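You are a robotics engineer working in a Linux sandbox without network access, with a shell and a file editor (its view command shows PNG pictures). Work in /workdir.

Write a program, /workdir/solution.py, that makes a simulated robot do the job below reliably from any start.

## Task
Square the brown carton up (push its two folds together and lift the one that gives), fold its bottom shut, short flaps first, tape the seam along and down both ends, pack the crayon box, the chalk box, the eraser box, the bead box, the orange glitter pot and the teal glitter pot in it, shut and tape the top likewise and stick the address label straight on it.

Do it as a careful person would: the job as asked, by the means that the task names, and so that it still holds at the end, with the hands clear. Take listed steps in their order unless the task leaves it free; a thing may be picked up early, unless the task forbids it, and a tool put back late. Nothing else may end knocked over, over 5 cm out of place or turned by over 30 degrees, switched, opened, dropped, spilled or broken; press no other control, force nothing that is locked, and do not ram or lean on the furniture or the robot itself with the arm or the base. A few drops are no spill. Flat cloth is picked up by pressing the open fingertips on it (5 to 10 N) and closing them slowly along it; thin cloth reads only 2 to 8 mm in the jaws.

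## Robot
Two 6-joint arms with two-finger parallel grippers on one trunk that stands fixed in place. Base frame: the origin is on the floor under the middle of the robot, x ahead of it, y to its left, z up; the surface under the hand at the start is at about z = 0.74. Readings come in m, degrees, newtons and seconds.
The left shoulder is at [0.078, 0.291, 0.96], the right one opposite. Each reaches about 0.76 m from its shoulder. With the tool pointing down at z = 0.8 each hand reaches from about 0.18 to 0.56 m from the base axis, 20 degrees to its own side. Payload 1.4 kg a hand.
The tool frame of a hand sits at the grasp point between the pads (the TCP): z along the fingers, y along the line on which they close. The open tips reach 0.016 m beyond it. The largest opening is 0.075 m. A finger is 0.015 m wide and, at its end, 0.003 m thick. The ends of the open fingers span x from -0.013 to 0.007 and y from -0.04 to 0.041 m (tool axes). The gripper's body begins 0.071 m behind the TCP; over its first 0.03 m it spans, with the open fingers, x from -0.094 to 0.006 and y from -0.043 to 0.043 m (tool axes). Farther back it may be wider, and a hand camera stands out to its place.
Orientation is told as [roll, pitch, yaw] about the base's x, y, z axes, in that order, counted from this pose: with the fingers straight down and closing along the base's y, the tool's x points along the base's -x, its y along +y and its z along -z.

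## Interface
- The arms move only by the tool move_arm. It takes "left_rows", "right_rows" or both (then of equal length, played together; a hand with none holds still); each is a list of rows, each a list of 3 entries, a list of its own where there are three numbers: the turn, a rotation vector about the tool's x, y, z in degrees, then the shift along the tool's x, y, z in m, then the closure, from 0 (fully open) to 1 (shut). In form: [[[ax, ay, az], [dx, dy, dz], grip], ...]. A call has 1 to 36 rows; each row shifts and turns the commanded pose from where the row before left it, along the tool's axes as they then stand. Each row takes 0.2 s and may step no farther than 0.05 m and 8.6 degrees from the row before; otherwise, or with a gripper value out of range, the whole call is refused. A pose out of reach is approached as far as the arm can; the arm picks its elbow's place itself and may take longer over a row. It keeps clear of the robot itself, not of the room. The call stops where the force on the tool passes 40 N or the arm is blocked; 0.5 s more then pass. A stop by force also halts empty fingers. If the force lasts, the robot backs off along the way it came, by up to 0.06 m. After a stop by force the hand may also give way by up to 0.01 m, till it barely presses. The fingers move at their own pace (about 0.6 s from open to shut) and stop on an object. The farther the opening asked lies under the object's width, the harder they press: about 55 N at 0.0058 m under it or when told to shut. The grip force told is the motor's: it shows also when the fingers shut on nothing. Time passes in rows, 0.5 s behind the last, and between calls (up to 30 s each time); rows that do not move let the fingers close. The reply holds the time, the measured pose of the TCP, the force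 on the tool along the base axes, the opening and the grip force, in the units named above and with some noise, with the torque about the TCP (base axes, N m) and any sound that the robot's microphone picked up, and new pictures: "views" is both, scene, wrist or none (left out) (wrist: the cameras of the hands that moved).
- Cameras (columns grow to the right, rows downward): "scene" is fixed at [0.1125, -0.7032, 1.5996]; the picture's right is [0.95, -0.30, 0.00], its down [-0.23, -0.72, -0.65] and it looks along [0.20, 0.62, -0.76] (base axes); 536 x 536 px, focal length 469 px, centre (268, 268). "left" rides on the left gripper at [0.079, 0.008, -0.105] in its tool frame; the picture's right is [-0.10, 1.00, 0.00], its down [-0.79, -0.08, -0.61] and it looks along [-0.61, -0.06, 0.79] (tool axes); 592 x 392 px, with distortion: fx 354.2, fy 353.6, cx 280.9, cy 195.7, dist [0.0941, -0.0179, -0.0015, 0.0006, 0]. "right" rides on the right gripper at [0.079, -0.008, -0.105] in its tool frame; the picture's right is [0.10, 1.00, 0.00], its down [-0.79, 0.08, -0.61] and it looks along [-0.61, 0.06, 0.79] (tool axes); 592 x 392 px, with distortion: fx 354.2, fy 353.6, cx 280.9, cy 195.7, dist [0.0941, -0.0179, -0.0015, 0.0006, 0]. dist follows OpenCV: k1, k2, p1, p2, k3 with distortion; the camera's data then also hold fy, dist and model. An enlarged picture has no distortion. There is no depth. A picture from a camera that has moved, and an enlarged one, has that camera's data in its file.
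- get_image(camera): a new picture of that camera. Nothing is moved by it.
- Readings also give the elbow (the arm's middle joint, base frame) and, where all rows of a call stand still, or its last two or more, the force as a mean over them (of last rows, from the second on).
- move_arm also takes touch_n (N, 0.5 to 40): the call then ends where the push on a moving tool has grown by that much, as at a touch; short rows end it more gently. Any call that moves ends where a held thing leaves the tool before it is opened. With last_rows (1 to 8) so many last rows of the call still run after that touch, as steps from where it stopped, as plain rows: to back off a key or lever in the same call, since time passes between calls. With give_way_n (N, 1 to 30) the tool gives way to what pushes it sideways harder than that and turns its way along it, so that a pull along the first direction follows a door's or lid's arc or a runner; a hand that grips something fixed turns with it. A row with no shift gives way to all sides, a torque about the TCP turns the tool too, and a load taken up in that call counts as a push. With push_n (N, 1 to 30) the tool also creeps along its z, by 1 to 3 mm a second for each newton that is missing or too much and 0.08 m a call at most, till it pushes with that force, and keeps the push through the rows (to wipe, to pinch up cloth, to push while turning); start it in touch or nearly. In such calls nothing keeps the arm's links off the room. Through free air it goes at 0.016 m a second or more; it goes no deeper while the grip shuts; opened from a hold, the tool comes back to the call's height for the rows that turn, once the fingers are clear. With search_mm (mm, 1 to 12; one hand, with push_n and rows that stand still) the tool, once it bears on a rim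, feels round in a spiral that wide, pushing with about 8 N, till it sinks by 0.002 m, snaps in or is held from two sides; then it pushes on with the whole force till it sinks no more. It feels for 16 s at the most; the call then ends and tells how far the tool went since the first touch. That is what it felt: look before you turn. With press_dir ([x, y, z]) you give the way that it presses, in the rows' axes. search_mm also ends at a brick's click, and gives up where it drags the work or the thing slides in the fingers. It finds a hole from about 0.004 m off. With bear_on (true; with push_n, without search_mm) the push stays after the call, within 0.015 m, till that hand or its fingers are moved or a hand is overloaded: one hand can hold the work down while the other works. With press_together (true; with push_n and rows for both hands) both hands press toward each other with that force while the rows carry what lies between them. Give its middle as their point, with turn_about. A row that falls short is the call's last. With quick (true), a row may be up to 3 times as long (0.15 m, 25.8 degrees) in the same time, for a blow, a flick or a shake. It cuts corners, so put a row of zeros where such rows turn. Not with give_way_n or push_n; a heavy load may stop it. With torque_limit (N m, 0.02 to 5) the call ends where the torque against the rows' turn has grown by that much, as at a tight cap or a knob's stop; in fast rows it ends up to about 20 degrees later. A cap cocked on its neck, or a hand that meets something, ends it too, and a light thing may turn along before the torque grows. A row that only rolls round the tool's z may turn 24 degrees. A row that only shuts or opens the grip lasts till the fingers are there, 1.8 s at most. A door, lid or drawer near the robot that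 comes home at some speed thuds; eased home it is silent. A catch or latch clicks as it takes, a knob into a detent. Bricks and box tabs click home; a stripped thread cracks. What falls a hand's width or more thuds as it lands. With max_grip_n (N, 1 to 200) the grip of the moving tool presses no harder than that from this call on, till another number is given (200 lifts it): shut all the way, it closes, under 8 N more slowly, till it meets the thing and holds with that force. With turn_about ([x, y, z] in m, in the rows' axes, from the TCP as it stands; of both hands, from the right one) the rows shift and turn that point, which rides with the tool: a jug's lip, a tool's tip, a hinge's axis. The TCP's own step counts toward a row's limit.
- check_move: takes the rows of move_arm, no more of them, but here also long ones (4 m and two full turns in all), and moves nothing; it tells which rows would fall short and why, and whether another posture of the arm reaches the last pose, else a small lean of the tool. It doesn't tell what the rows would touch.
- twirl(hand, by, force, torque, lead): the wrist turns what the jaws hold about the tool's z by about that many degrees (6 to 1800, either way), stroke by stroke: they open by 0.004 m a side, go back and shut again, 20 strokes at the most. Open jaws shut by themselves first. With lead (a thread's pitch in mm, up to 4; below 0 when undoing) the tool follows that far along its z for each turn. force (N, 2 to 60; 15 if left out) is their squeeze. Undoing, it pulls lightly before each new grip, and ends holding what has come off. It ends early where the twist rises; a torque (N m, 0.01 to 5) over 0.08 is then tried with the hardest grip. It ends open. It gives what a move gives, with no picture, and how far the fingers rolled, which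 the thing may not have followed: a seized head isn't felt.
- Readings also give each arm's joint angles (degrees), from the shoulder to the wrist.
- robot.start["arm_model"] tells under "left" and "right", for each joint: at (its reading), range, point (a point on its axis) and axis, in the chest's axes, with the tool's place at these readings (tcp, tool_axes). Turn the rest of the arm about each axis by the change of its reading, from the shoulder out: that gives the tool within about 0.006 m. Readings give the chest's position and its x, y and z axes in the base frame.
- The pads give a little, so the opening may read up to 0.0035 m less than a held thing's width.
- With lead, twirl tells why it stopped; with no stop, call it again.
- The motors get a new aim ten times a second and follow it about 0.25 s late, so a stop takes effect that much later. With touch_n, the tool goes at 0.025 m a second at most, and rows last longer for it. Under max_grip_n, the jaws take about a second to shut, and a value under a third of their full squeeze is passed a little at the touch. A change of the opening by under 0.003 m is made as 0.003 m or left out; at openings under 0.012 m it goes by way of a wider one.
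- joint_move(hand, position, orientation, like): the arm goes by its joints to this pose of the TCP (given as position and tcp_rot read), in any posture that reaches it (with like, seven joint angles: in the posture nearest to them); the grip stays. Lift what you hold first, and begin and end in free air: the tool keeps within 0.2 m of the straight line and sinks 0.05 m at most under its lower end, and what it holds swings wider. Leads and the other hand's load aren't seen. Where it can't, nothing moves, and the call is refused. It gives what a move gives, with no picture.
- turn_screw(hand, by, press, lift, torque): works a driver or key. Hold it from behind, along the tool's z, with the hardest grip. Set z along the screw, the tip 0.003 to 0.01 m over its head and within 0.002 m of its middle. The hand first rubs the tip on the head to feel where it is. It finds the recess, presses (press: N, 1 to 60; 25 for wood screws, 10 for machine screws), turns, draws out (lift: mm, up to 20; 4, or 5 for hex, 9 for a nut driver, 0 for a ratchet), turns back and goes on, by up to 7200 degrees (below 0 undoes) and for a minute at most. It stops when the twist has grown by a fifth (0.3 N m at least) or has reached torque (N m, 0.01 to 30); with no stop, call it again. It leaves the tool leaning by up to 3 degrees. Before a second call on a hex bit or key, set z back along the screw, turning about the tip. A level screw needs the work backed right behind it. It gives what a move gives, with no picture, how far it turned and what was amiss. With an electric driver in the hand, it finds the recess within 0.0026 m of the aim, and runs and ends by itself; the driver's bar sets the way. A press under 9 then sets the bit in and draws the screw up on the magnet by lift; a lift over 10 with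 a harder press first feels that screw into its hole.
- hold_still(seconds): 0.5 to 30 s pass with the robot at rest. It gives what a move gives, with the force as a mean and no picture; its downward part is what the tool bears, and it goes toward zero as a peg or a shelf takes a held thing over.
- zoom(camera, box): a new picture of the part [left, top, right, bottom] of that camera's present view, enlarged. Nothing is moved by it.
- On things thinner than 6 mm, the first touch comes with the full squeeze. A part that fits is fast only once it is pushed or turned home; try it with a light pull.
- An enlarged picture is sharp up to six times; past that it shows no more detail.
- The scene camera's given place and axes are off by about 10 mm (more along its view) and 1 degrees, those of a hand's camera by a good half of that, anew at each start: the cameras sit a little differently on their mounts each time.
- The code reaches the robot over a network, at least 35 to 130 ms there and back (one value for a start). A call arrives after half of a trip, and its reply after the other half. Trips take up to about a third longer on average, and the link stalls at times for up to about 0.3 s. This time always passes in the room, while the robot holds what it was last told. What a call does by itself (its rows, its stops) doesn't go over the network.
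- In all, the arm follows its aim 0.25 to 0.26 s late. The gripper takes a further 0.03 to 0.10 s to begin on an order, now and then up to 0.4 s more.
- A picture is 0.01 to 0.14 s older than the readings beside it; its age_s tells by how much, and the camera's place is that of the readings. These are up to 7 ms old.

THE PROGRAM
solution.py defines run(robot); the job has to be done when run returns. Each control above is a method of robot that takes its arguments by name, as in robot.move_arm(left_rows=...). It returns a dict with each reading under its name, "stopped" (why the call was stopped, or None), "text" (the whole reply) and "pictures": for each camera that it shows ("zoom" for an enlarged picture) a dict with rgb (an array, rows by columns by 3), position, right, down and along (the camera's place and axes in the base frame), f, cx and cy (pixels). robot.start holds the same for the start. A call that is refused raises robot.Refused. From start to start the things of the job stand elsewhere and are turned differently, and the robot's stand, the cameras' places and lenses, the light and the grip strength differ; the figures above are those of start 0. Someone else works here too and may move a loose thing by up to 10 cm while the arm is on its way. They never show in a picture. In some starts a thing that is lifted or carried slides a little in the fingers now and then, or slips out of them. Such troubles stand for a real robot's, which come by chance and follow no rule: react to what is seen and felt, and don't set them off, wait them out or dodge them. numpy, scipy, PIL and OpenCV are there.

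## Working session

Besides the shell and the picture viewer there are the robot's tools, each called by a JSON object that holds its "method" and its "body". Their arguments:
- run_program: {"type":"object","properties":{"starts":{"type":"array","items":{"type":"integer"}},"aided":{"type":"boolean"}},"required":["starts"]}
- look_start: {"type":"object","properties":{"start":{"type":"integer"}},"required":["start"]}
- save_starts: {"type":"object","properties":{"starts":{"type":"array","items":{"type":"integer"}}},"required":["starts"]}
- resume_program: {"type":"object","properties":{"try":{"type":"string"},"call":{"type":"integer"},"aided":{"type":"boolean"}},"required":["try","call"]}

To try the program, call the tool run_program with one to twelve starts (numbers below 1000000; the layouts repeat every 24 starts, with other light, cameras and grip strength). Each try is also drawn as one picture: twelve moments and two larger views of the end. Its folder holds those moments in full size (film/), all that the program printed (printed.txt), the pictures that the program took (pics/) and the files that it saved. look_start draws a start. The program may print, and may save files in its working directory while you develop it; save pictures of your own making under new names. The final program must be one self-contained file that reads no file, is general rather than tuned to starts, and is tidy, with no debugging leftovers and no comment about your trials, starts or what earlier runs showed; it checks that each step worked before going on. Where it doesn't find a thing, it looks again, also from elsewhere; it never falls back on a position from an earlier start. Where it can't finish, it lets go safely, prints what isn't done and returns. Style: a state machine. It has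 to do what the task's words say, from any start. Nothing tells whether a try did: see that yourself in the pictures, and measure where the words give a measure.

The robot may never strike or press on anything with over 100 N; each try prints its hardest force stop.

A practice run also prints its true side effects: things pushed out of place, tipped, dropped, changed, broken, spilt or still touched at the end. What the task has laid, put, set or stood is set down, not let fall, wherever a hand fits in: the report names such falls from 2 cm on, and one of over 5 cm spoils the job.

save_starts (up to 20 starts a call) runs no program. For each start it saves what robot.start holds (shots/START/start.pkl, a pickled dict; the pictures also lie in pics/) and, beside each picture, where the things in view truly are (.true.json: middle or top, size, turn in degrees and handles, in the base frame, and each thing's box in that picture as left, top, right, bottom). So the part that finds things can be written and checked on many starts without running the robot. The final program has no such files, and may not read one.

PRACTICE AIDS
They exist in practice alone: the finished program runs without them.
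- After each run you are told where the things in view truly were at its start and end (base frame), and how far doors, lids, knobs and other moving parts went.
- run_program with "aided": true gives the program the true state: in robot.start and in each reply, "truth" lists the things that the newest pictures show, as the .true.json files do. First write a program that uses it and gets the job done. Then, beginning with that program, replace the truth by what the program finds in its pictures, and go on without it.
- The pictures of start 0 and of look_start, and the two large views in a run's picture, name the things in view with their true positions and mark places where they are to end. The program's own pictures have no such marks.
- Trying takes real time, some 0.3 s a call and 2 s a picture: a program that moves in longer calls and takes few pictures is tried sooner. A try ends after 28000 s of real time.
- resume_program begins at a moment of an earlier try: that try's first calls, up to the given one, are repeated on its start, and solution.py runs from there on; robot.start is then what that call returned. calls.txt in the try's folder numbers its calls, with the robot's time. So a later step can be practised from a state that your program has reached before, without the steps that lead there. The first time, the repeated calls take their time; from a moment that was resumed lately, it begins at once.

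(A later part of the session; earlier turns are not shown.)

```bash
cd /workdir && cat src/g3_tape.py src/g4_turn.py src/g5_pack.py
```

```text
# ---------------------------------------------------------------- the tape gun
#
# The gun's frame: x toward its nose, z up from the plate that it lies on. To tape, the hand must hold the
# handle with its camera toward the nose, which the wrist only manages once the gun has been laid askew.

ROLLER, ROLLER_RADIUS = vec(.143, -.05, .029), .012
GUN_BALLS = vec((.137, -.051, .014, .014), (.137, -.051, .042, .014), (.105, -.035, .028, .028), (.032, .009, .028, .056),
                (-.06, -.017, .029, .016), (-.1, -.017, .029, .016), (-.142, -.017, .029, .016))
AHEAD, REVERSED = (tip_at(vec(-.055, -.017, .005), rot(Y, -10) @ rot(Z, turn) @ DOWN) for turn in (0, 180))
END = LONG / 2 + SKIN


def gun_room(gun, obstacles):
    return min((distance_to(box, gun @ GUN_BALLS[:, :3]) - GUN_BALLS[:, 3]).min() for box in obstacles)


def gun_rest(body, obstacles, on_table):
    """A free place where the gun can be laid down in one grip and taken up in the other."""
    places = [level(x, y, TABLE, yaw) for x in np.arange(.24, .6, .015) for y in np.arange(-.6, -.1, .015)
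              for yaw in (*range(-100, -20, 5), *range(20, 111, 5))]
    places = [place for place in places if on_table(place @ vec((-.03, -.02, 0), (.05, .03, 0), (.06, -.04, 0))).all()]
    rooms = body.easiest("right", [[place @ AHEAD, place @ REVERSED] for place in places], width=.05)
    places = [place for place, room in zip(places, rooms) if room > 8]
    gaps = np.array([gun_room(place, obstacles) for place in places])
    rooms = body.easiest("right", [[(place @ grip).shifted(up * Z) for grip in (AHEAD, REVERSED) for up in (0, .07)]
                                   for place in places], obstacles, width=.05)
    best = np.argmax(np.minimum(1000 * gaps, 30) + np.minimum(rooms, 20) - 30 * ((gaps < .008) | (rooms < 6)))
    log("  gun rest", places[best].p, round(places[best].yaw), round(1000 * gaps[best]), round(rooms[best]))
    return places[best]


def take_gun(body, gun, grip):
    pose, arm = gun @ grip, body.right
    body.travel("right", pose.shifted(.07 * Z), closure(.05))
    body.move(right=pose.shifted(.025 * Z))
    body.settle("right")
    body.move(right=pose, speed=.05)
    body.settle("right", tries=1)
    body.move(right=[1, 1, 1, 1])
    arm.carry(arm.pose.inverse() @ gun, GUN_BALLS, 4.3, vec(.02, 0, .028))
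    body.move(right=pose.shifted(.07 * Z), speed=.08)


def lay_gun(body, gun):
    arm = body.right
    pose = gun @ arm.held.inverse()
    body.travel("right", pose.shifted(.07 * Z))
    body.move(right=pose.shifted(.015 * Z), speed=.1)
    body.settle("right")
    body.move(right=pose, speed=.04)
    arm.carry()
    body.move(right=[pose] + [closure(.05)] * 3 + [pose.shifted(.07 * Z)], speed=.1)


class Taping:
    """The gun's way over a shut carton. In the seam's frame x runs from the far end to the near end and z is
    the height over the lid; the gun leans into the way that it goes."""

    def __init__(self, body, carton):
        self.body, self.arm = body, body.right
        self.seam = carton.pose @ level(0, 0, HINGE_HEIGHT[LEFT] + SKIN, 180)
        self.trim = np.zeros(3)
        self.arm.presses_at = self.arm.held @ ROLLER

    def pose(self, x, z, lean):
        R = np.column_stack([-sin(lean) * X - cos(lean) * Z, sin(lean) * Z - cos(lean) * X, Y])
        return self.seam @ Pose(vec(x, 0, z) + self.trim - R @ ROLLER, R) @ self.arm.held.inverse()

    @property
    def roller(self):
        return self.seam.local(self.arm.pose @ self.arm.presses_at)

    def roll(self, x, z, lean, push_x=0.0, push_z=0.0):
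        """Go to a place, pressing. What the soft arm falls short of it across the push is added next time."""
        push = vec(push_x, 0, push_z)
        self.body.move(right=(self.pose(x, z, lean), self.seam.R @ push), speed=.05)
        short = vec(x, 0, z) - self.roller
        self.trim = np.clip(self.trim + .6 * (short - dot(short, unit(push)) * unit(push)), -.025, .025)
        log("  #%d" % self.body.robot.calls, ints(vec(1000 * x, 1000 * z, lean, push_x, push_z)), ints(1000 * self.roller), "trim", ints(1000 * self.trim))

    def begin(self):
        """Up the far wall, over its edge and on until the roller holds both flaps."""
        wall = -END - ROLLER_RADIUS
        self.body.approach("right", self.pose(wall - .04, -.045, -15), None, 0)
        self.roll(wall, -.045, -15, 3)
        wall = self.roller[0]
        for z in (-.045, -.03, -.015):
            self.roll(wall, z, -15, 5)
        for z in np.arange(-.006, .02, .004):
            self.roll(wall, z, -10, 4)
            if self.roller[0] > wall + .007:
                break
        self.trim[2] = 0
        self.roll(max(self.roller[0], wall + .015), ROLLER_RADIUS, -5, 1, -3)
        self.trim[0] = 0
        for x in (-.085, -.065, -.04, -.02):
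            if x > self.roller[0] or x == -.02:
                self.roll(x, ROLLER_RADIUS, 25 + 250 * x, 0, -6)

    def finish(self):
        """Along the seam, over the near edge and down the wall; then tip the blade into the tape."""
        for x in (.01, .045, .075, END - .01):
            self.roll(x, ROLLER_RADIUS, 25 + 250 * x, 0, -6)
        top = self.roller[2]
        for _ in range(12):
            x, _, z = self.roller
            if z < top - ROLLER_RADIUS - .005:
                break
            round_edge = np.degrees(np.arccos(np.clip(1 - (top - z - .002) / ROLLER_RADIUS, 0, 1)))
            ahead = min(round_edge + 20, 90)
            self.roll(x + .007 * cos(ahead), z - .007 * sin(ahead), 52, -3 * sin(round_edge), -3 * cos(round_edge))
        wall, self.trim[0] = self.roller[0], 0
        for z in (-.015, -.032, -.048):
            self.roll(wall, min(z, self.roller[2]), 52, -9)
        for lean in (38, 25):
            self.roll(wall, -.048, lean, -7)
        self.body.move(right=[(self.pose(wall + .035, -.04, 25), FREE), self.pose(wall + .04, .05, 25)], speed=.08)

    def hold_down(self, carton):
        """Move the left hand from the seam to the left flap, to hold the carton against the gun."""
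        ways = stack([self.pose(*key) for key in ((-.02, .012, 20), (.04, .012, 35), (.09, .012, 48), (.12, .01, 52), (.12, -.045, 52))])
        put_finger(self.body, "left", [self.seam @ vec(0, -.06, .002)], carton, 18, self.arm.angles(ways))


# ---------------------------------------------------------------- turning the carton over

AXLE = vec(-.085, 0, .02)


def axle_height(carton, angle):
    """How high the axle is while the carton, turned end over end by this much, touches the table."""
    corners = carton.pose.local(corners_of(carton.hull)) - AXLE
    return -(corners @ rot(Y, angle).T)[:, 2].min()


def turn_over(body, carton):
    """Two fingertips on the long walls make an axle. Lifted by it the carton swings onto its end, and led
    on with a little weight it rolls over the edge onto its bottom."""
    ground = level(*carton.pose.p[:2], TABLE, carton.pose.yaw)
    inward = ground.R[:, 1]
    angles = np.array([0, 15, 32, 54, 54, 64, 76, 88, 98, 108, 120, 140, 160, 180])
    lifts = np.array([0, 0, 0, .015, .015] + [-.005] * 8 + [-.002])
    heights = np.array([axle_height(carton, angle) for angle in angles])
    rolled = np.cumsum(np.r_[0, heights[1:] * np.radians(np.diff(np.clip(angles, 60, 118)))])
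    along = AXLE[0] + rolled + (-2 * AXLE[0] - rolled[-1]) * np.minimum(angles / 54, 1)
    axles = ground @ np.c_[along, 0 * along, heights + lifts]
    sweep = block(ground, (-.3, -SHORT / 2 - SKIN, 0), (.2, SHORT / 2 + SKIN, .3))
    ways = {}
    for hand in HANDS:
        points = axles + SIDE[hand] * (SHORT / 2 + SKIN + .005) * inward
        keys = [0, 3, 7, 10, 13]
        turning = Slerp(keys, Rotation.from_matrix(
            smoothest(body.rooms(hand, points[keys], [TABLE_TOP] + body.surroundings, [[sweep]] * len(keys)))))
        ways[hand] = [tip_at(point, turning(k).as_matrix()) for k, point in enumerate(points)]
        body.approach(hand, ways[hand][0].shifted(.02 * SIDE[hand] * inward), 1, 0)
    left, right = ways["left"], ways["right"]
    body.move(left[0], right[0], speed=.04)
    body.move([-6 * inward] * 2, [6 * inward] * 2); dbg(0)
    for k in range(1, len(angles)):
        body.move(left[k], right[k], speed=.08); dbg(angles[k])
    body.move([FREE, left[-1].shifted(.025 * inward)], [FREE, right[-1].shifted(-.025 * inward)], speed=.06)


# ---------------------------------------------------------------- packing
#
# The hand with its camera is nearly as long as the carton. It lays the flat boxes in the far half, leaning
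# far over and wholly inside, and stands the pots at the near end with its camera outside the near flap.

Good = namedtuple("Good", "size goes_to tilts")
Grip = namedtuple("Grip", "turn along height tilt skew lean")
FLOOR, DIVIDE = -.040, .004
GENTLE = 12
GOODS = {"crayon box": Good(vec(.092, .052, .02), vec(.047, -.027, 0), (34, 46)),
         "chalk box": Good(vec(.084, .044, .024), vec(.051, .031, 0), (34, 46)),
         "eraser box": Good(vec(.07, .045, .028), vec(.058, -.025, .02), (34, 46)),
         "bead box": Good(vec(.06, .04, .03), vec(.062, .03, .024), (34, 46)),
         "orange glitter pot": Good(vec(.038, .038, .042), vec(-.07, -.027, 0), (-6, 14)),
         "teal glitter pot": Good(vec(.038, .038, .042), vec(-.07, .027, 0), (-6, 14))}


def is_round(good):
    return good.size[0] == good.size[1]


def solid(good, place):
    return block(place, good.size * vec(-.5, -.5, 0), good.size * vec(.5, .5, 1))


def rim(good):
    """Points round the bottom and the top of a thing."""
    if is_round(good):
        return np.array([vec(cos(a) / 2, sin(a) / 2, z) for a in range(0, 360, 45) for z in (0, 1)]) * good.size
    return corners_of(solid(good, BASE))


def gripping(grip):
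    """The tool pose of a grip in the thing's frame. Closing jaws take the skew and the lean out of it."""
    return tip_at(rot(Z, grip.turn) @ vec(grip.along, 0, grip.height),
                  rot(Z, grip.turn + grip.skew) @ rot(X, grip.lean) @ pointing(0, grip.tilt))


def section(good, grip):
    """How much of the opening a thing takes up."""
    width = good.size[1] if grip.turn % 180 == 0 else good.size[0]
    return width / cos(grip.skew) + .015 * abs(sin(grip.skew))


def grips(good, to_pack):
    """All grips on a thing, or only those in which it can be packed."""
    length, _, height = good.size
    if is_round(good):
        return [Grip(turn, 0, .028 if tilt < 30 else .024, tilt, 0, 0)
                for turn in range(0, 360, 10) for tilt in range(0, 29 if to_pack else 57, 4)]
    ends = [length / 2 - .02] + ([] if to_pack else [0, .024 - length / 2])
    options = [Grip(turn, along, height / 2 - .003 + .0003 * abs(lean), tilt, skew, lean)
               for turn in range(0, 360, 180 if to_pack else 90) for along in (ends if turn % 180 == 0 else [0])
               for tilt in range(26 if to_pack else 2, 51, 4) for skew in range(-30, 31, 6) for lean in range(-12, 13, 6)]
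    return [grip for grip in options if section(good, grip) < .065]


def best_grip(body, name, place, to_pack):
    """The best grip on a thing where it lies, and the room that it leaves."""
    good = GOODS[name]
    options = grips(good, to_pack)
    around = [part for key, thing in body.things.items() if key != name for part in getattr(thing, "panels", [thing])]
    poses = stack([place @ gripping(grip) for grip in options])
    rooms = np.min([body.ease("left", poses.shifted(up * Z), around, width=opening(good), touched=[TABLE_TOP])
                    for up in (0, .06)], 0)
    liked = np.mean(good.tilts)
    best = np.argmin(crowding(rooms[:, None], 12) + [
        .5 * abs(grip.tilt - liked) + .03 * grip.skew ** 2 + .15 * grip.lean ** 2 for grip in options])
    log("  grip", name, to_pack, options[best], round(rooms[best]))
    return options[best], rooms[best]


def opening(good):
    return min(good.size[1] + .028, WIDEST)


def pick(body, name, place, grip):
    """Take a thing up gently, and tell whether the jaws hold it."""
    good, arm = GOODS[name], body.left
    pose = place @ gripping(grip)
    width = section(good, grip._replace(skew=0))
    body.travel("left", pose.shifted(.06 * Z), closure(max(opening(good), section(good, grip) + .02)))
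    body.move(left=pose.shifted((good.size[2] - grip.height + .008) * Z), speed=.1)
    body.settle("left")
    body.move(left=pose, speed=.06)
    body.settle("left", tries=1)
    body.shut("left", GENTLE)
    arms("shut", ["left"])
    del body.things[name]
    grip = grip._replace(skew=0, lean=0, height=grip.height + (arm.tip - pose @ TIP)[2])
    arm.carry(gripping(grip).inverse(), np.c_[rim(good), np.full(len(rim(good)), .002)], .4, good.size[2] / 2 * Z)
    return body.move(left=pose.shifted(.08 * Z), speed=.1) and abs(arm.width - width) < .006


def release(body, pose):
    arm = body.left
    body.move(left=pose, speed=.05)
    body.settle("left", tries=1)
    arm.carry()
    body.move(left=[closure(arm.width + .014)] * 3, max_grip_n=200)


def set_aside(body, name, places):
    """Put the held thing down at the best of these places, turned so that it can be taken up for packing."""
    good, arm = GOODS[name], body.left
    tool = arm.held.inverse()
    turn = heading(tool.R[:, 1]) - 90
    places = [level(x, y, TABLE, heading((x - .06, y - .3)) + swing - turn) for x, y in places for swing in (-30, 0, 30)]
    again = gripping(Grip(turn, good.size[0] / 2 - .02, good.size[2] / 2, np.mean(good.tilts), 0, 0))
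    around = body.solids[1:]
    rooms = np.transpose([body.ease("left", stack([place @ pose for place in places]).shifted(up * Z), around, width=WIDEST)
                          for pose, up in ((tool, 0), (tool, .08), (again, 0))])
    best = np.argmin(crowding(rooms, 22) + [20 * norm(place.p - arm.tip) for place in places])
    place = places[best]
    log("  aside", place.p, round(place.yaw), ints(rooms[best]))
    body.travel("left", (place @ tool).shifted(.08 * Z))
    body.move(left=(place @ tool).shifted(.015 * Z), speed=.1)
    body.settle("left")
    release(body, place @ tool)
    body.things[name] = solid(good, place)
    body.move(left=arm.aimed.shifted(.07 * Z), speed=.1)
    return place


def way_in(body, carton, good):
    """Tool poses from the held thing's place in the carton up to above the flaps."""
    arm, sides = body.left, carton.walls + carton.flaps_up(None)
    points = arm.held @ rim(good)
    middle = points.mean(0)
    turns = np.array([rot(Z, swing) @ rot(X, lean) @ pointing(0, tilt) for swing in range(-12, 13, 4)
                      for lean in range(-16, 17, 4) for tilt in np.linspace(*good.tilts, 5)])
    lowest = (turns @ (points - middle).T)[:, 2].min(1)
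    tilted = np.degrees(np.arccos((turns @ arm.held.R)[:, 2, 2].clip(-1, 1)))
    shifts = vec(*[(x, y, z) for x in np.arange(-.012, .013, .003) for y in (-.006, -.003, 0, .003, .006)
                   for z in (np.arange(0, .03, .004) if is_round(good) else [0])])
    places = (good.goes_to + FLOOR * Z - lowest[:, None] * Z - turns @ middle)[:, None] + shifts
    poses = Pose(carton.pose @ places.reshape(-1, 3), carton.pose.R @ np.repeat(turns, len(shifts), 0))
    more = dict(obstacles=sides, width=arm.width + .014)
    rooms = body.ease("left", poses, **more)
    across = places[:, :, 1:2] + (turns @ points.T)[:, None, 1]
    over_the_middle = np.maximum(np.sign(good.goes_to[1]) * (DIVIDE - across), 0).max(-1)
    best = np.argmin(crowding(rooms[:, None], 13) + (.08 * tilted[:, None] ** 2 + (1500 * over_the_middle) ** 2
                                                     + np.abs(shifts) @ vec(300, 300, 2500)).ravel())
    way = [Pose(poses.p[best], poses.R[best])]
    log("  in", ints(1000 * carton.pose.local(way[0] @ TIP)), "room", round(rooms[best]), "tilted", round(tilted[best // len(shifts)]), "up", shifts[best % len(shifts)], "over %.0f yaw %.0f" % (1000 * over_the_middle.ravel()[best], wrap(heading((turns[best // len(shifts)] @ arm.held.R)[:, 0]), 180)), ints(100 * turns[best // len(shifts)][:, 2]))
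    steps = vec(*[(x / 1000, y / 1000, .024) for x in range(-12, 13, 3) for y in range(-12, 13, 3)] * 2)
    tilts = np.repeat([0, 4], len(steps) // 2)
    while (way[-1] @ points)[:, 2].min() < carton.hinge(LEFT).p[2] + FLAP + .02:
        ahead = [tip_at(way[-1] @ TIP + part * steps @ carton.pose.R.T, Rotation.from_rotvec(
            -part * tilts[:, None] * carton.pose.R[:, 1], degrees=True).as_matrix() @ way[-1].R) for part in (1, .5, 1.5)]
        rooms = np.min([body.ease("left", poses, **more) for poses in ahead], 0)
        best = np.argmin(crowding(rooms[:, None], 24) + 300 * np.abs(steps).sum(1) + 2 * tilts)
        way.append(Pose(ahead[0].p[best], ahead[0].R[best]))
    return way


def put_in(body, carton, name):
    """Set the held thing down in the carton, and tell whether it got there in the hand."""
    way = way_in(body, carton, GOODS[name])
    if not body.travel("left", way[-1].shifted(.015 * Z)):
        return False
    body.move(left=way[-1], speed=.08)
    body.settle("left"); dbg("above")
    arrived = body.move(left=way[-2:0:-1], speed=.06); dbg("in")
    if arrived:
        release(body, way[0]); dbg("let go")
    body.move(left=way[1:], speed=.08)
    return arrived
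```

```bash
cd /workdir && cat src/g6_label.py src/h_job.py dev/devlib.py dev/b.sh dev/l.sh dev/off.py
```

```text
# ---------------------------------------------------------------- the label
#
# The label's frame: x from the end that stands out of the feeder to the other, z up.

LABEL = vec(.114, .076)
LABEL_HEIGHT, FREE_LENGTH = TABLE + .075, .101
LAYING = (48, 38, 28, 18, 10)


def feeder_under(label):
    return block(label, (-.033, -.06, -.075), (.085, .06, -.001))


def put_finger(body, hand, points, carton, force, partners):
    """Press shut fingertips on the lid at the first of these points; give tool axes that suit them all."""
    arm = body.arms[hand]
    R = body.attitude(hand, [points[0] + .03 * Z, *points[::-1]], [TABLE_TOP] + body.surroundings, [carton.hull], partners)
    if arm.force.any():
        body.move(**{hand: [FREE, arm.aimed.shifted(.04 * Z)]}, speed=.08)
    body.approach(hand, tip_at(points[0] + .025 * Z, R), 1, 0)
    body.move(**{hand: [tip_at(points[0], R), -force * Z]}, speed=.05)
    return R


class Labelling:
    """The right hand pinches the label's free end, draws it off, and lays it from its other end on.

    The pinch has a bearing in the label's plane and one or the other finger on top. The hand cannot be
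    held level, so the held end is pitched and twisted, at the feeder and over the lid, as far as needed."""

    def __init__(self, body, label, carton):
        self.body, self.label, self.carton = body, label, carton
        others = [TABLE_TOP] + [thing for name, thing in body.things.items() if name not in ("carton", "feeder")]
        at_feeder = [(pitch, twist) for pitch in (0, 10, 20, 30, 40) for twist in (0, 10, 20, 30, 38)]
        at_lid = [(turn, pitch, twist) for turn in (0, 180) for pitch in (20, 30, 40) for twist in (0, 10, 20, 28)]
        steep, plans = ATTITUDES[ATTITUDES[:, 2, 2] < -.6][::2], []
        for pinch in [(bearing, flip) for bearing in range(-100, 101, 10) for flip in (1, -1)]:
            picks = body.easiest("right", [self.drawing(pinch, *bend) for bend in at_feeder], others + [carton.hull],
                                 width=.02, touched=[feeder_under(label)])
            lays = body.easiest("right", [[self.choose(pinch, *bend).pose(LAYING[0], .012), self.pose(LAYING[-1])]
                                          for bend in at_lid], others + [feeder_under(label)], width=.01,
                                touched=[carton.hull])
            pick_costs = crowding(picks[:, None], 14) + [.01 * pitch ** 2 + .02 * twist ** 2 for pitch, twist in at_feeder]
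            lay_costs = crowding(lays[:, None], 14) + [.005 * pitch ** 2 + .1 * twist ** 2 for _, pitch, twist in at_lid]
            pick, lay = pick_costs.argmin(), lay_costs.argmin()
            if min(picks[pick], lays[lay]) > -3:
                self.choose(pinch, *at_lid[lay])
                pin = body.ease("left", tip_at(self.pin, steep), width=0, touched=[carton.hull],
                                partner=body.right.angles(self.pose(LAYING[-1]))).max()
                plans.append((pick_costs[pick] + lay_costs[lay] + crowding(vec(pin), 16), pinch, at_feeder[pick], at_lid[lay], ints(vec(picks[pick], lays[lay], pin))))
        if not plans:
            raise Trouble("the label is out of reach")
        _, pinch, pick, lay, _ = min(plans)
        log("  label", min(plans))
        self.way = self.drawing(pinch, *pick)
        self.choose(pinch, *lay)

    @staticmethod
    def holding(point, pinch, pitch, twist):
        """The hand in the label's axes, with the middle of the held end at a point."""
        bearing, flip = pinch
        R = rot(Y, pitch) @ rot(X, -np.sign(bearing) * twist) @ rot(Z, bearing) @ axes(X, y=flip * Z)
        return tip_at(point - .021 * np.clip(bearing / 40, -1, 1) * Y, R)

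    def drawing(self, pinch, pitch, twist):
        """The hand before the label, on it, and drawing it out and up."""
        on = self.holding(-.045 * X, pinch, pitch, twist)
        return [self.label @ on.shifted(by) for by in
                (-.03 * unit(on.R[:, 2] * vec(1, 1, 0)), 0, vec(-.02, 0, .015), vec(-.025, 0, .11))]

    def choose(self, pinch, turn, pitch, twist):
        self.hold = pinch, pitch, twist
        self.place = self.aim = self.carton.pose @ level(0, -.028, HINGE_HEIGHT[LEFT] + SKIN, turn)
        return self

    @property
    def pin(self):
        return self.place @ vec(.032, 0, .001) + .012 * self.carton.pose.R[:, 1]

    def pose(self, slope, above=0.0):
        """The hand while the label slopes down to its place on the lid."""
        pinch, pitch, twist = self.hold
        held = vec(LABEL[0] / 2 - FREE_LENGTH * cos(slope), 0, FREE_LENGTH * sin(slope) + above + .0003 * twist)
        return self.aim @ self.holding(held, pinch, max(pitch, slope - 18), twist)

    def take(self):
        body = self.body
        before, on, *drawn = self.way
        body.approach("right", before, closure(.03), 0)
        body.move(right=on, speed=.05)
        body.settle("right")
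        body.move(right=[1] * 4)
        body.move(right=drawn, speed=.04)
        body.right.carry(self.holding(np.zeros(3), self.hold[0], 0, 0).inverse(), vec((.04, 0, -.02, .045), (.08, 0, -.045, .045)))

    def bring(self):
        self.body.travel("right", self.pose(LAYING[0], .05), pace=.7)
        self.body.right.carry()
        self.lower()

    def lower(self):
        """Until the far end just lies on the lid, where it does not stick yet."""
        self.body.move(right=self.pose(LAYING[0], .012), speed=.08)
        self.body.settle("right")
        self.body.move(right=[self.pose(slope) for slope in LAYING[:3]], speed=.04)
        self.body.settle("right", tries=1)

    def correct(self, seen):
        """Lift it off again and lay it so that what is seen comes to its place."""
        self.body.move(right=self.pose(LAYING[1], .012), speed=.04)
        self.aim = self.place @ seen.inverse() @ self.aim
        self.lower()

    def stick(self):
        body, place = self.body, self.place
        body.move(right=[self.pose(slope) for slope in LAYING[3:]], speed=.04)
        put_finger(body, "left", [self.pin], self.carton, 7, [body.right.q])
        body.move(right=[closure(.016)] * 3)
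        away = unit(-body.right.aimed.R[:, 2] * vec(1, 1, 0) - place.R[:, 0])
        body.move(right=body.right.aimed.shifted(.045 * away + .012 * Z), speed=.04)
        body.move(left=[FREE, body.left.aimed.shifted(.04 * Z)], speed=.08)
        body.park("left", "right")

    def smooth(self):
        """The left hand holds the carton while the right one strokes the label down, from the middle line out."""
        body = self.body
        strokes = [[self.place @ vec(x, y, .001) for x in (.048, -.048)] for y in (0, -.025, .025)]
        ends = [point for stroke in strokes for point in stroke]
        put_finger(body, "left", [self.carton.pose @ vec(0, .055, HINGE_HEIGHT[LEFT] + SKIN)], self.carton, 10,
                   body.right.angles(stack([tip_at(point, pointing(60, 25)) for point in ends])))
        R = put_finger(body, "right", ends, self.carton, 6, [body.left.q])
        for k, (start, end) in enumerate(strokes):
            if k:
                body.move(right=[tip_at(start + .015 * Z, R), tip_at(start, R), -6 * Z], speed=.08)
            body.move(right=(tip_at(end, R), 2 * unit(end - start) - 6 * Z), speed=.06); log("   stroke", ints(1000 * self.place.local(body.right.tip)))
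            body.move(right=(tip_at(end + .015 * Z, R), FREE), speed=.08)
        body.move(left=[FREE, body.left.aimed.shifted(.04 * Z)], speed=.08)

# ---------------------------------------------------------------- the job

class Job:
    """The state machine. Each state does one step, checks it and names the next state."""

    def __init__(self, robot):
        self.body = Body(robot)
        self.flat = None

    def find_carton(self):
        body = self.body
        body.move(left=0.0, right=0.0)
        body.park("left", "right")
        for name in ("scene", "left", "right"):
            if name != "scene":
                R = rot(Z, -25 * SIDE[name]) @ rot(Y, 10) @ DOWN
                body.travel(name, body.viewpoint(name, vec(.45, .05, TABLE), .42, R))
            camera = body.look(name)
            if name != "scene":
                body.park(name)
            flat = spot_flat(camera)
            if flat is not None:
                self.flat = facing_of_flat(body.look(name, flat.p) if name == "scene" else camera, flat)
            if self.flat is not None:
                return "calibrate"
        raise Trouble("the flat carton is not to be seen")

    def calibrate(self):
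        body = self.body
        sightings = {}
        for hand, arm in body.arms.items():
            sightings[hand] = []
            for pose in calibration_poses(body, hand, self.flat, 11):
                body.travel(hand, pose)
                body.wait(.5)
                camera = body.look(hand)
                edges = aligned_on_flat(camera, self.flat)
                if edges is not None:
                    sightings[hand].append(Sighting(arm.q - WIND_UP * arm.strain, camera, edges))
            body.park(hand)
        camera = body.look("scene", self.flat.p)
        edges = aligned_on_flat(camera, self.flat)
        scene = [] if edges is None else [Sighting(None, camera, edges)]
        self.flat, misfits = calibrate(body, self.flat, sightings, scene)
        log("calibrated", {h: len(s) for h, s in sightings.items()}, np.round(misfits, 1), self.flat.p, self.flat.yaw)
        return None

# ======== development harness
import base64, pickle, time, traceback, zlib, inspect
np.set_printoptions(precision=3, suppress=True, linewidth=220)
LOG = open('log.txt', 'w')
def log(*a):
    print(*a, file=LOG, flush=True)
RESUME = None
class Spy:
    def __init__(self, robot, calls=0):
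        self._r = robot; self.start = robot.start; self.Refused = robot.Refused; self.calls = calls; self.truth = {}; self.clock = robot.start.get('clock', 0); self.job = None; self.verbose = False; self.last = robot.start
        self.note(robot.start)
    def note(self, r):
        self.clock = r.get('clock', self.clock)
        for t in r.get('truth') or []:
            self.truth[t['name']] = dict(t, call=self.calls)
        if 'left_position' in r: self.last = r
    def __getattr__(self, name):
        f = getattr(self._r, name)
        def call(**k):
            r = f(**k); self.calls += 1; self.note(r)
            extra = [l for l in r['text'].split('\n') if name not in ('zoom', 'get_image') and not l.startswith(('left_', 'right_', 'chest', 'clock', 'left joints allow', 'right joints allow', 'truth', 'stops so far'))]
            if r['stopped'] or extra: log('  #%d t%.0f %s !!' % (self.calls, self.clock, name), r['stopped'] or '', ' ; '.join(extra)[:300])
            return r
        return call
SPY = None
def arms(tag='', hands=HANDS):
    b = SPY.job.body
    log('#%d t%.0f %s' % (SPY.calls, SPY.clock, tag), ' | '.join('%s %s e%s r%s f%s w%.0f F%.0f L%s' % (h[0], ints(1000 * b.arms[h].tip), ints(1000 * (b.arms[h].tip - b.arms[h].aimed @ TIP)), ints(rotvec(b.arms[h].pose.R @ b.arms[h].aimed.R.T)), ints(b.arms[h].felt), 1000*b.arms[h].width, norm(SPY.last[h+'_wrist_force']), ints(10*b.arms[h].lead[1:4])) for h in hands))
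def ints(v):
    return '(' + ','.join('%d' % round(x) for x in v) + ')'
def carton_truth(tag=''):
    s = ''; T = SPY.truth
    for n, t in sorted(T.items(), key=lambda kv: kv[0].split()[::-1]):
        if n.startswith('brown carton') and 'now' in t and t['call'] == SPY.calls:
            w = n.split()[2:]; s += ' %s%s:%.0f' % (dict(back='K', front='F', left='L', right='R')[w[0]], w[1][0], t['now'])
    b = T.get('brown carton inside', {}); c = T.get('brown carton', {})
    log('   #%d %s' % (SPY.calls, tag), s, 'in', ints(1000 * vec(*b['top'])), b.get('yaw'), ('F %s tilt %s' % (ints(1000 * vec(*c['centre'])), c.get('tilt')) if c.get('call') == SPY.calls else ''))
def snap(tag='', at=None, size=.25, cam='scene'):
    c = SPY.job.body.look(cam, at, size) if at is not None else SPY.job.body.look(cam)
    carton_truth(tag); keep(c, tag); return c
def keep(c, tag=''):
    cv2.imwrite('s%04d_%s.jpg' % (SPY.calls, str(tag).replace(' ', '_')), np.clip(c.rgb, 0, 255).astype(np.uint8)[..., ::-1], [1, 92])
def plain(o):
    return o
def checkpoint(state):
    job = SPY.job; r = job.body.robot; job.body.robot = None
    def pack(o):
        if isinstance(o, tuple) and hasattr(o, '_fields'): return ('__nt__', type(o).__name__, [pack(v) for v in o])
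        if isinstance(o, dict): return {k: pack(v) for k, v in o.items()}
        if isinstance(o, list): return [pack(v) for v in o]
        if isinstance(o, tuple): return ('__t__', [pack(v) for v in o])
        if hasattr(o, '__dict__') and type(o).__name__ in globals(): return ('__o__', type(o).__name__, pack(o.__dict__))
        return o
    scene_rgb = job.body.scene.rgb; job.body.scene.rgb = np.zeros(scene_rgb.shape, np.uint8)
    open('ck_%04d_%s.pkl' % (SPY.calls, state), 'wb').write(zlib.compress(pickle.dumps((SPY.calls, state, pack(job), SPY.truth))))
    job.body.robot = r
    log('== %s #%d t%.0f wall %.0f' % (state, SPY.calls, SPY.clock, time.time() - T0))
def unpack_state(o):
    if isinstance(o, dict): return {k: unpack_state(v) for k, v in o.items()}
    if isinstance(o, list): return [unpack_state(v) for v in o]
    if isinstance(o, tuple):
        if o[0] == '__nt__': return globals()[o[1]](*unpack_state(o[2]))
        if o[0] == '__t__': return tuple(unpack_state(o[1]))
        x = object.__new__(globals()[o[1]]); x.__dict__.update(unpack_state(o[2])); return x
    return o
def begin(robot):
    global SPY, T0
    T0 = time.time()
    if RESUME:
        calls, state, packed, truth = pickle.loads(zlib.decompress(base64.b64decode(RESUME)))
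        SPY = Spy(robot, calls); job = unpack_state(packed); job.body.robot = SPY; SPY.truth = {**truth, **SPY.truth}
        job.body.left, job.body.right = job.body.arms['left'], job.body.arms['right']
        for a in job.body.arms.values():
            for k, v in dict(bias=np.zeros(6), force=np.zeros(3), presses_at=TIP, weight=0., weight_at=TIP).items(): a.__dict__.setdefault(k, v)
        if 'things' not in job.body.__dict__: job.body.things = {'card': job.body.obstacles['card']}
        if 'left_position' in robot.start: job.body.read(robot.start)
    else:
        SPY = Spy(robot); job = Job(SPY); state = 'find_carton'
    SPY.job = job
    return job, state
def drive(job, state, until=()):
    while state and state not in until:
        checkpoint(state)
        state = getattr(job, state)()
    return state
def run(robot):
    job, state = begin(robot)
    try:
        experiment(job, job.body, state)
    except Exception:
        log(traceback.format_exc()); print('failed:', traceback.format_exc()[-120:])
    log('end #%d t%.0f wall %.0f' % (SPY.calls, SPY.clock, time.time() - T0))
def now(part):
    return SPY.truth['brown carton ' + part]['now']
def fresh(name):
    t = SPY.truth.get(name); return t is not None and t['call'] == SPY.calls
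def tube_truth(guess, theta=None):
    """Fit the tube's centre frame (x A->C, y to top flaps, z front->back) to the truth of the newest picture."""
    L, S = .2135, .1535
    T = {n[13:]: t for n, t in SPY.truth.items() if n.startswith('brown carton') and t['call'] == SPY.calls and 'centre' in t}
    ths = [t['now'] if n.split()[0] != 'back' else 180 - t['now'] for n, t in T.items() if n.endswith('wall')]
    th = ths[0] if ths else theta
    d = vec(cos(th), 0, sin(th)); n_ = vec(sin(th), 0, -cos(th))
    walls = {'front': (-S / 2 * d, Z, .0465), 'back': (S / 2 * d, -Z, .0465), 'left': (-L / 2 * X, n_, .0425), 'right': (L / 2 * X, -n_, .0425)}
    a, b, flaps = [], [], {}
    for n, t in T.items():
        w = n.split() or ['front', 'wall']; c, inw, h = walls[w[0]]
        if w[1] != 'wall':
            s = 1 if w[1] == 'top' else -1; f = t['now']; flaps[w[0][0].upper().replace('B', 'K') + w[1][0]] = f
            c = c + s * Y * (h + .0375 * cos(f)) + inw * .0375 * sin(f)
        a.append(c); b.append(t['centre'])
    a, b = np.array(a), np.array(b)
    at = lambda x: Pose(guess.p + x[:3], from_rotvec(x[3:]) @ guess.R)
    fit = least_squares(lambda x: np.r_[(at(x) @ a - b).ravel(), 1e-6 * x[3:]], np.zeros(6))
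    P = at(fit.x); log('    tube', ints(1000 * P.p), 'yaw %.0f axis %s th %.0f n%d res %.1f' % (P.yaw, ints(100 * P.R[:, 1]), th, len(a), 1000 * np.abs(fit.fun).max()))
    return P, th, flaps
def true_carton(guess, tag='', size=.25):
    """snapshot + Carton (z toward the bottom flaps) from the truth"""
    snap(tag, guess.pose.p + .03 * Z, size)
    T, th, f = tube_truth(guess.pose @ Pose(np.zeros(3), rot(X, -90)), guess.corner)
    up = tuple(f.get(k + 'b', a) for k, a in zip('LRFK', guess.upper)); lo = tuple(f.get(k + 't', a) for k, a in zip('LRFK', guess.lower))
    return Carton(T @ Pose(np.zeros(3), rot(X, 90)), th, up, lo)
def upright(C): return C._replace(pose=level(*C.pose.p, C.pose.yaw))
def gun_true():
    t=SPY.truth['red tape gun']; log('   gun',t['call'],t['centre'],t['yaw'],t['tilt']); return t
def dbg(t): arms(t); true_carton(SPY.job.C,t)
def peek(body,h,tg,side,tag,half=110,dists=(.16,.2,.26)):
    """wrist zoom on tg from a camera that lies as far as can be toward `side`"""
    c=[body.viewpoint(h,tg,d,R,.3) for R in ATTITUDES for d in dists]; e=body.ease(h,stack(c),body.outlines)
    sc=np.array([unit((P@body.eye(h)).p-tg)@unit(side) for P in c])-5*(e<12)
    body.travel(h,c[sc.argmax()]); body.wait(.5); cam=body.look(h); u,v=cam.project(tg); u=np.clip(u,half,591-half); v=np.clip(v,half,391-half)
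    z=Camera(body.robot.zoom(camera=h,box=[int(u-half),int(v-half),int(u+half),int(v+half)])['pictures']['zoom']); keep(z,tag); return z
#!/bin/bash
# usage: dev/b.sh experiment.py [checkpoint.pkl] ; builds solution.py with the dev harness
cd /workdir; cat src/*.py > tmp/lib.py; cat src/*.py dev/devlib.py "$1" > solution.py
if [ -n "$2" ]; then echo "RESUME = '$(base64 -w0 $2)'" >> solution.py; echo "resume: $2"; fi
python3 -m py_compile solution.py
#!/bin/bash
# show log of newest run and montage of its snapshots: dev/l.sh cols scale [glob...]
cd /workdir; d=$(dev/last.sh); cd $d; echo $d; python3 /workdir/dev/short.py log.txt
c=${1:-3}; s=${2:-0.7}; shift; shift
if [ $# -gt 0 ]; then f=$(for g in "$@"; do ls s*$g*.jpg; done); else f=$(ls s*.jpg); fi
rm -f /workdir/tmp/m.png; [ -n "$f" ] && python3 /workdir/dev/mont.py /workdir/tmp/m.png $c $s $f
import sys,json,glob,pickle; sys.path.insert(0,'/workdir/tmp')
from lib import *
np.set_printoptions(precision=3, suppress=True, linewidth=200)
class FakeRobot:
    def __init__(s,n=12): s.start=pickle.load(open('/workdir/shots/%d/start.pkl'%n,'rb'))
def fake_body():
    b=Body(FakeRobot())
    for h,a in b.arms.items(): a.q=a.aim=a.angles(PARK[h])
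    return b
def truth(n):
    T={}
    for f in sorted(glob.glob('/workdir/shots/%d/pics/*.true.json'%n)):
        j=json.load(open(f))
        for t in (j['things'] if isinstance(j,dict) else j): T[t['name']]=t
    return T
def log(*a): print(*a)
def ints(v): return '(' + ','.join('%d' % round(x) for x in v) + ')'
import lib; lib.log=log
def why(b,h,poses,obstacles=(),width=None):
    out=[]
    for P in poses:
        q=b.arms[h].angles(P); m,r=b.arms[h].balls(q[None],width); s='j%s:%.0f'%(ints(q),room_in_joints(q))
        if len(obstacles):
            d=np.array([distance_to(o,m[0])-r for o in obstacles]); k=np.unravel_index(d.argmin(),d.shape); s+=' o%d b%d %.0f'%(k[0],k[1],1000*d.min())
        out.append(s)
    print('   ',' | '.join(out))
lib.ints=ints; lib.dbg=lib.arms=lambda *a,**k: None
EDGE={0:.18,1:.25,2:.20,3:.26,4:.33,5:.31,6:.30,7:.29,8:.27,9:.26,10:.27,11:.34,12:.24,13:.20,14:.30,15:.31,16:.22,17:.38,18:.31,19:.19,20:.30,21:.30,22:.2,23:.21}
def spot(n):
    x=float(np.clip(.47,EDGE[n]+.125,max(EDGE[n]+.30,.45))); return x,-.05-.5*max(x-.47,0),-38
```

```bash
cd /workdir && cat dev/x60.py && cat dev/x45.py dev/x47.py dev/x48.py dev/x54.py && ls runs/090_start0 && python3 - <<'E'
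import json,glob
j=json.load(open(glob.glob('shots/14/pics/*scene*.true.json')[0]))
for t in (j['things'] if isinstance(j,dict) else j): print(t)
E
```

```text
def dump(cam,tag):
    c=cam.placed(cam.pose); d=dict(rgb=cv2.imencode('.jpg',np.clip(cam.rgb,0,255).astype(np.uint8),[1,97])[1],p=cam.pose.p,R=cam.pose.R,f=cam.f,c=cam.c,dist=cam.dist,call=SPY.calls,truth=SPY.truth,q={h:(a.q,a.errors,a.width) for h,a in SPY.job.body.arms.items()})
    pickle.dump(d,open('d%04d_%s.pkl'%(SPY.calls,tag),'wb'))
def experiment(job, body, state):
    body.move(left=0.0, right=0.0); body.park('left','right')
    for p in ((.8,-.05),(.5,-.25),(.5,-.45),(.45,.05),(.4,.35),(.65,.3)):
        dump(body.look('scene',vec(*p,.78),.3 if p[0]>.7 else .22),'z%d_%d'%(100*p[0],100*p[1]))
    dump(body.look('scene'),'full')
    log(sorted(SPY.truth)); log(SPY.truth.get('leaflet'))
def experiment(job, body, state):
    global dbg
    def see(tag):
        arms(tag); C=job.C=body.things['carton']=upright(true_carton(job.C,tag)); return C
    def gun(p): snap('gun',p,.25); t=gun_true(); return level(*t['centre'][:2],TABLE,t['yaw'])
    sq=lambda C,**k: C._replace(corner=90.,**k)
    body.things['feeder']=block(level(.6,-.406,TABLE,0),(-.08,-.065,0),(.065,.065,.08))
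    W=standing(.47,-.055,-38)
    if state=='put':
        body.things['carton']=job.C
        job.home=level(.51,-.237,TABLE,-7)
        job.rest=gun_rest(body,[W.hull,job.C.hull,body.things['feeder']],lambda p:p[:,0]>.31)
        take_gun(body,job.home,AHEAD); lay_gun(body,job.rest); body.park('right'); job.rest=gun(job.rest.p)
        true_up(body,see('start'),W); body.park('left'); see('leaned'); checkpoint('leaned'); state='leaned'
    if state=='leaned':
        crease_far_flap(body,job.C); see('creased'); checkpoint('creased'); state='creased'
    if state=='creased':
        job.F=Folding(body,sq(job.C)); job.F.short_flaps(body); checkpoint('shorts'); state='shorts'
    if state=='shorts':
        job.F.left_flap(body); checkpoint('left'); state='left'
        if body.interrupted or now('back bottom flap')<80: return
    if state=='left':
        job.F.right_flap(body); C=see('shut'); checkpoint('shut'); state='shut'
        if C.upper[RIGHT]<80: return
    if state=='shut':
        take_gun(body,job.rest,REVERSED); checkpoint('held'); state='held'
    if state=='held':
        T=Taping(body,job.C); T.begin(); dbg('begun'); T.hold_down(job.C); dbg('hold'); T.finish(); dbg('cut')
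        lay_gun(body,job.rest); body.move(left=[FREE,body.left.aimed.shifted(.04*Z)]); body.park('left','right'); see('taped')
        for h,x in (('left',-1),('right',1)):
            try:
                tg=job.C.pose@vec(x*.11,0,.02); c=[body.viewpoint(h,tg,d,R) for R in ATTITUDES[::3] for d in (.2,.28)]
                c=[P for P in c if x*((P@body.eye(h)).p-tg)@job.C.pose.R[:,0]>.09]; e=body.ease(h,stack(c),body.outlines); body.travel(h,c[e.argmax()]); keep(body.look(h),'end'+h); body.park(h)
            except Trouble as t: log(t)
        checkpoint('taped'); state='taped'
    if state=='taped':
        job.C=sq(job.C,upper=SHUT,lower=OPEN); body.things['gun']=block(job.rest,(-.155,-.065,0),(.155,.065,.06))
        body.things['carton']=C0=job.C
        def dbg(t): arms(t); job.C=true_carton(job.C,t)
        turn_over(body,C0); dbg('free')
        C=job.C; job.C=body.things['carton']=standing(*C.pose.p[:2],C.pose.yaw+180,lower=SHUT); body.park('left','right'); snap('upright',C.pose.p); checkpoint('upright')
def good_true(name):
    t=SPY.truth[name]; return level(*t['centre'][:2],TABLE,t['yaw'])
def goods_in(C):
    for n in GOODS:
        t=SPY.truth[n]; p=C.pose.local(t['centre'])
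        if norm(p)<.13: log('      ',n,t['call'],ints(1000*p),round(wrap(t['yaw']-C.pose.yaw,180)),t.get('tilt'))
def experiment(job, body, state):
    global dbg
    def box():
        t=SPY.truth['brown carton inside']; return standing(*t['top'][:2],t['yaw']+180,lower=SHUT)
    def dbg(t): arms(t,['left'])
    body.look('scene'); body.things['card']=block(BASE,(.75,-.4,.7),(1.2,.2,1.08))
    for n in GOODS:
        if state=='upright' or n in body.things: body.things[n]=solid(GOODS[n],good_true(n))
    free=[(x,y) for x in np.arange(.35,.52,.03) for y in np.arange(.15,.5,.03)]
    for n in GOODS:
        if n not in body.things: continue
        place=good_true(n); job.C=body.things['carton']=box()
        g,r=best_grip(body,n,place,True)
        if r<6 or n=='teal glitter pot':
            g,r=best_grip(body,n,place,False); log(pick(body,n,place,g)); place=set_aside(body,n,free); snap('aside',place.p); place=good_true(n); log(place.p)
            g,r=best_grip(body,n,place,True)
        log(pick(body,n,place,g))
        log(put_in(body,job.C,n)); body.leave('left')
        body.travel('left',tip_at(vec(.42,.25,.95),pointing(0,20))); snap('done',job.C.pose.p,.18); goods_in(box()); checkpoint(n.split()[0])
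def experiment(job, body, state):
    global dbg
    def see(tag):
        arms(tag); snap(tag,job.C.pose.p+.05*Z,.22); t=SPY.truth['brown carton inside']
        up=[now(n+' top flap') if fresh('brown carton '+n+' top flap') else a for n,a in zip(('right','left','front','back'),job.C.upper)]
        job.C=standing(*t['top'][:2],t['yaw']+180,upper=tuple(up),lower=SHUT); log('    box',ints(1000*job.C.pose.p),round(job.C.pose.yaw),ints(up),t['call']); return job.C
    dbg=see
    if state=='teal':
        body.park('left'); C=body.things['carton']=see('start'); lean_far_flap(body,C); C=body.things['carton']=see('leaned')
        job.F=Folding(body,C); job.F.short_flaps(body); checkpoint('shorts'); state='shorts'
    if state=='shorts':
        job.F.left_flap(body); checkpoint('left'); state='left'
        if body.interrupted or job.C.upper[LEFT]<80: return
    if state=='left':
        job.F.right_flap(body); C=see('shut'); checkpoint('shut'); state='shut'
        if C.upper[RIGHT]<80: return
    if state=='shut':
        body.things.pop('gun',None); take_gun(body,job.rest,REVERSED); checkpoint('held'); state='held'
    if state=='held':
        T=Taping(body,job.C); T.begin(); dbg('begun'); T.hold_down(job.C); T.finish(); dbg('cut')
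        lay_gun(body,job.rest); body.move(left=[FREE,body.left.aimed.shifted(.04*Z)]); body.park('left','right'); see('taped')
        checkpoint('taped'); state='taped'
def lab(tag,at,F,size=.14):
    snap(tag,at,size); t=SPY.truth['address label']; log('    label',t['call'],ints(1000*F.local(vec(*t['centre']))),'yaw %.1f'%wrap(t['yaw']+90-F.yaw,180),'tilt',t['tilt'],ints(1000*(vec(*t['foot_top_z'])-F.p[2])))
def experiment(job, body, state):
    C=job.C; body.things['carton']=C=C._replace(upper=SHUT); body.things['gun']=block(job.rest,(-.155,-.065,0),(.155,.065,.06))
    body.things['card']=block(BASE,(.75,-.4,.7),(1.2,.2,1.08))
    L=level(.58,-.406,.815,1); body.things['feeder']=feeder_under(L)
    A=Labelling(body,L,C); A.choose((-50,1),180,20,20); log(body.right.room(*A.way)); A.take(); lab('taken',L.p,L); A.bring(); lab('laid',A.place.p,A.place)
    A.stick(); lab('stuck',A.place.p,A.place); A.smooth(); body.park('left','right'); lab('done',A.place.p,A.place)
    checkpoint('labelled')
    peek(body,'right',A.place.p,C.pose.R@vec(0,-1,.15),'side',130)
    body.things.pop('gun'); take_gun(body,job.rest,AHEAD); lay_gun(body,job.home.shifted(-.015*Y)); body.things['gun']=block(job.home,(-.155,-.065,0),(.155,.065,.06)); body.park('right'); snap('end'); gun_true()
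calls.txt
d0004_z80_-5.pkl
d0005_z50_-25.pkl
d0006_z50_-45.pkl
d0007_z45_5.pkl
d0008_z40_35.pkl
d0009_z65_30.pkl
d0010_full.pkl
film
film.png
log.txt
pics
printed.txt
solution.py
{'name': 'brown carton', 'centre': [0.458, 0.111, 0.742], 'size': [0.21, 0.091, 0.004], 'yaw': -97.0, 'tilt': 0, 'foot_top_z': [0.74, 0.743]}
{'name': 'crayon box', 'centre': [0.397, 0.357, 0.75], 'size': [0.092, 0.052, 0.02], 'yaw': -139.0, 'tilt': 0, 'foot_top_z': [0.74, 0.76], 'box': [167, 315, 209, 354]}
{'name': 'brown carton inside', 'top': [0.419, 0.116, 0.818], 'size': [0.198, 0.138], 'yaw': -97.0}
{'name': 'chalk box', 'centre': [0.515, 0.395, 0.752], 'size': [0.084, 0.044, 0.024], 'yaw': -133.0, 'tilt': 0, 'foot_top_z': [0.74, 0.764], 'box': [147, 277, 185, 309]}
{'name': 'eraser box', 'centre': [0.652, 0.281, 0.754], 'size': [0.07, 0.045, 0.028], 'yaw': -88.0, 'tilt': 0, 'foot_top_z': [0.74, 0.768], 'box': [184, 223, 215, 248]}
{'name': 'bead box', 'centre': [0.668, 0.488, 0.755], 'size': [0.06, 0.04, 0.03], 'yaw': 157.0, 'tilt': 0, 'foot_top_z': [0.74, 0.77], 'box': [110, 233, 134, 259]}
{'name': 'orange glitter pot', 'centre': [0.612, 0.379, 0.761], 'size': [0.038, 0.038, 0.042], 'yaw': -89.0, 'tilt': 0, 'foot_top_z': [0.74, 0.782], 'box': [157, 247, 174, 265]}
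{'name': 'teal glitter pot', 'centre': [0.458, 0.507, 0.761], 'size': [0.038, 0.038, 0.042], 'yaw': 27.0, 'tilt': 0, 'foot_top_z': [0.74, 0.782], 'box': [115, 314, 134, 332]}
{'name': 'address label', 'centre': [0.58, -0.406, 0.815], 'size': [0.076, 0.114, 0.0], 'yaw': -89.0, 'tilt': 0, 'foot_top_z': [0.814, 0.816], 'box': [438, 175, 482, 219]}
{'name': 'brown carton back bottom flap', 'centre': [0.357, -0.027, 0.751], 'handles': [[0.323, -0.057, 0.751]], 'moves': 'turns', 'axis': [-0.12, -0.99, 0.0], 'pivot': [0.395, -0.032, 0.751], 'now': 0.0, 'shut_open': [90.0, 0.0], 'box': [298, 302, 347, 335]}
{'name': 'brown carton back wall', 'centre': [0.44, -0.037, 0.751], 'moves': 'turns', 'axis': [-0.99, 0.12, 0.0], 'pivot': [0.427, -0.142, 0.749], 'now': 178.0, 'shut_open': [90.0, 0.0], 'box': [292, 263, 372, 306]}
{'name': 'brown carton front bottom flap', 'centre': [0.375, 0.122, 0.742], 'handles': [[0.35, 0.159, 0.742]], 'moves': 'turns', 'axis': [0.12, 0.99, 0.0], 'pivot': [0.413, 0.117, 0.742], 'now': 0.0, 'shut_open': [90.0, 0.0], 'box': [243, 306, 323, 341]}
{'name': 'brown carton left bottom flap', 'centre': [0.383, 0.151, 0.748], 'handles': [[0.35, 0.131, 0.749]], 'moves': 'turns', 'axis': [-0.12, -0.99, 0.03], 'pivot': [0.421, 0.146, 0.748], 'now': 0.0, 'shut_open': [90.0, 0.0], 'box': [240, 304, 299, 340]}
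{'name': 'brown carton left wall', 'centre': [0.462, 0.141, 0.748], 'moves': 'turns', 'axis': [-0.99, 0.12, 0.0], 'pivot': [0.453, 0.067, 0.749], 'now': 2.0, 'shut_open': [90.0, 0.0], 'box': [236, 273, 297, 311]}
{'name': 'brown carton back top flap', 'centre': [0.523, -0.048, 0.751], 'handles': [[0.553, -0.052, 0.751]], 'moves': 'turns', 'axis': [0.12, 0.99, 0.0], 'pivot': [0.485, -0.043, 0.751], 'now': 0.0, 'shut_open': [90.0, 0.0], 'box': [290, 237, 370, 271]}
{'name': 'brown carton front top flap', 'centre': [0.542, 0.101, 0.742], 'handles': [[0.571, 0.097, 0.742]], 'moves': 'turns', 'axis': [-0.12, -0.99, 0.0], 'pivot': [0.504, 0.106, 0.742], 'now': 0.0, 'shut_open': [90.0, 0.0], 'box': [235, 245, 294, 271]}
```

```bash
cd /workdir && cat > dev/data.py <<'E'
from off import *
import zlib
def load(f):
    raw=open(f,'rb').read()
    try: d=pickle.loads(raw)
    except Exception: d=pickle.loads(zlib.decompress(raw))
    c=object.__new__(Camera); c.rgb=cv2.imdecode(np.frombuffer(d['rgb'],np.uint8),1).astype(np.float32)
    c.pose=Pose(d['p'],d['R']); c.f=d['f']; c.c=d['c']; c.dist=d['dist']
    return c,d
def save(name,ims,cols,scale=1.0):
    h=max(i.shape[0] for i in ims); w=max(i.shape[1] for i in ims); rows=(len(ims)+cols-1)//cols
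    M=np.zeros((rows*h,cols*w,3),np.uint8)
    for k,i in enumerate(ims): M[k//cols*h:k//cols*h+i.shape[0],k%cols*w:k%cols*w+i.shape[1]]=np.clip(i,0,255)
    if scale!=1: M=cv2.resize(M,None,fx=scale,fy=scale,interpolation=cv2.INTER_AREA)
    cv2.imwrite('/workdir/tmp/'+name,M[...,::-1])
E
cd dev && cat ../src/*.py > ../tmp/lib.py && python3 - <<'E'
from data import *
ims=[load(glob.glob('/workdir/runs/090_start%d/d*_full.pkl'%n)[0])[0].rgb for n in range(12)]
save('m.png',ims,4,.9)
E
```

```text
(no output)
```

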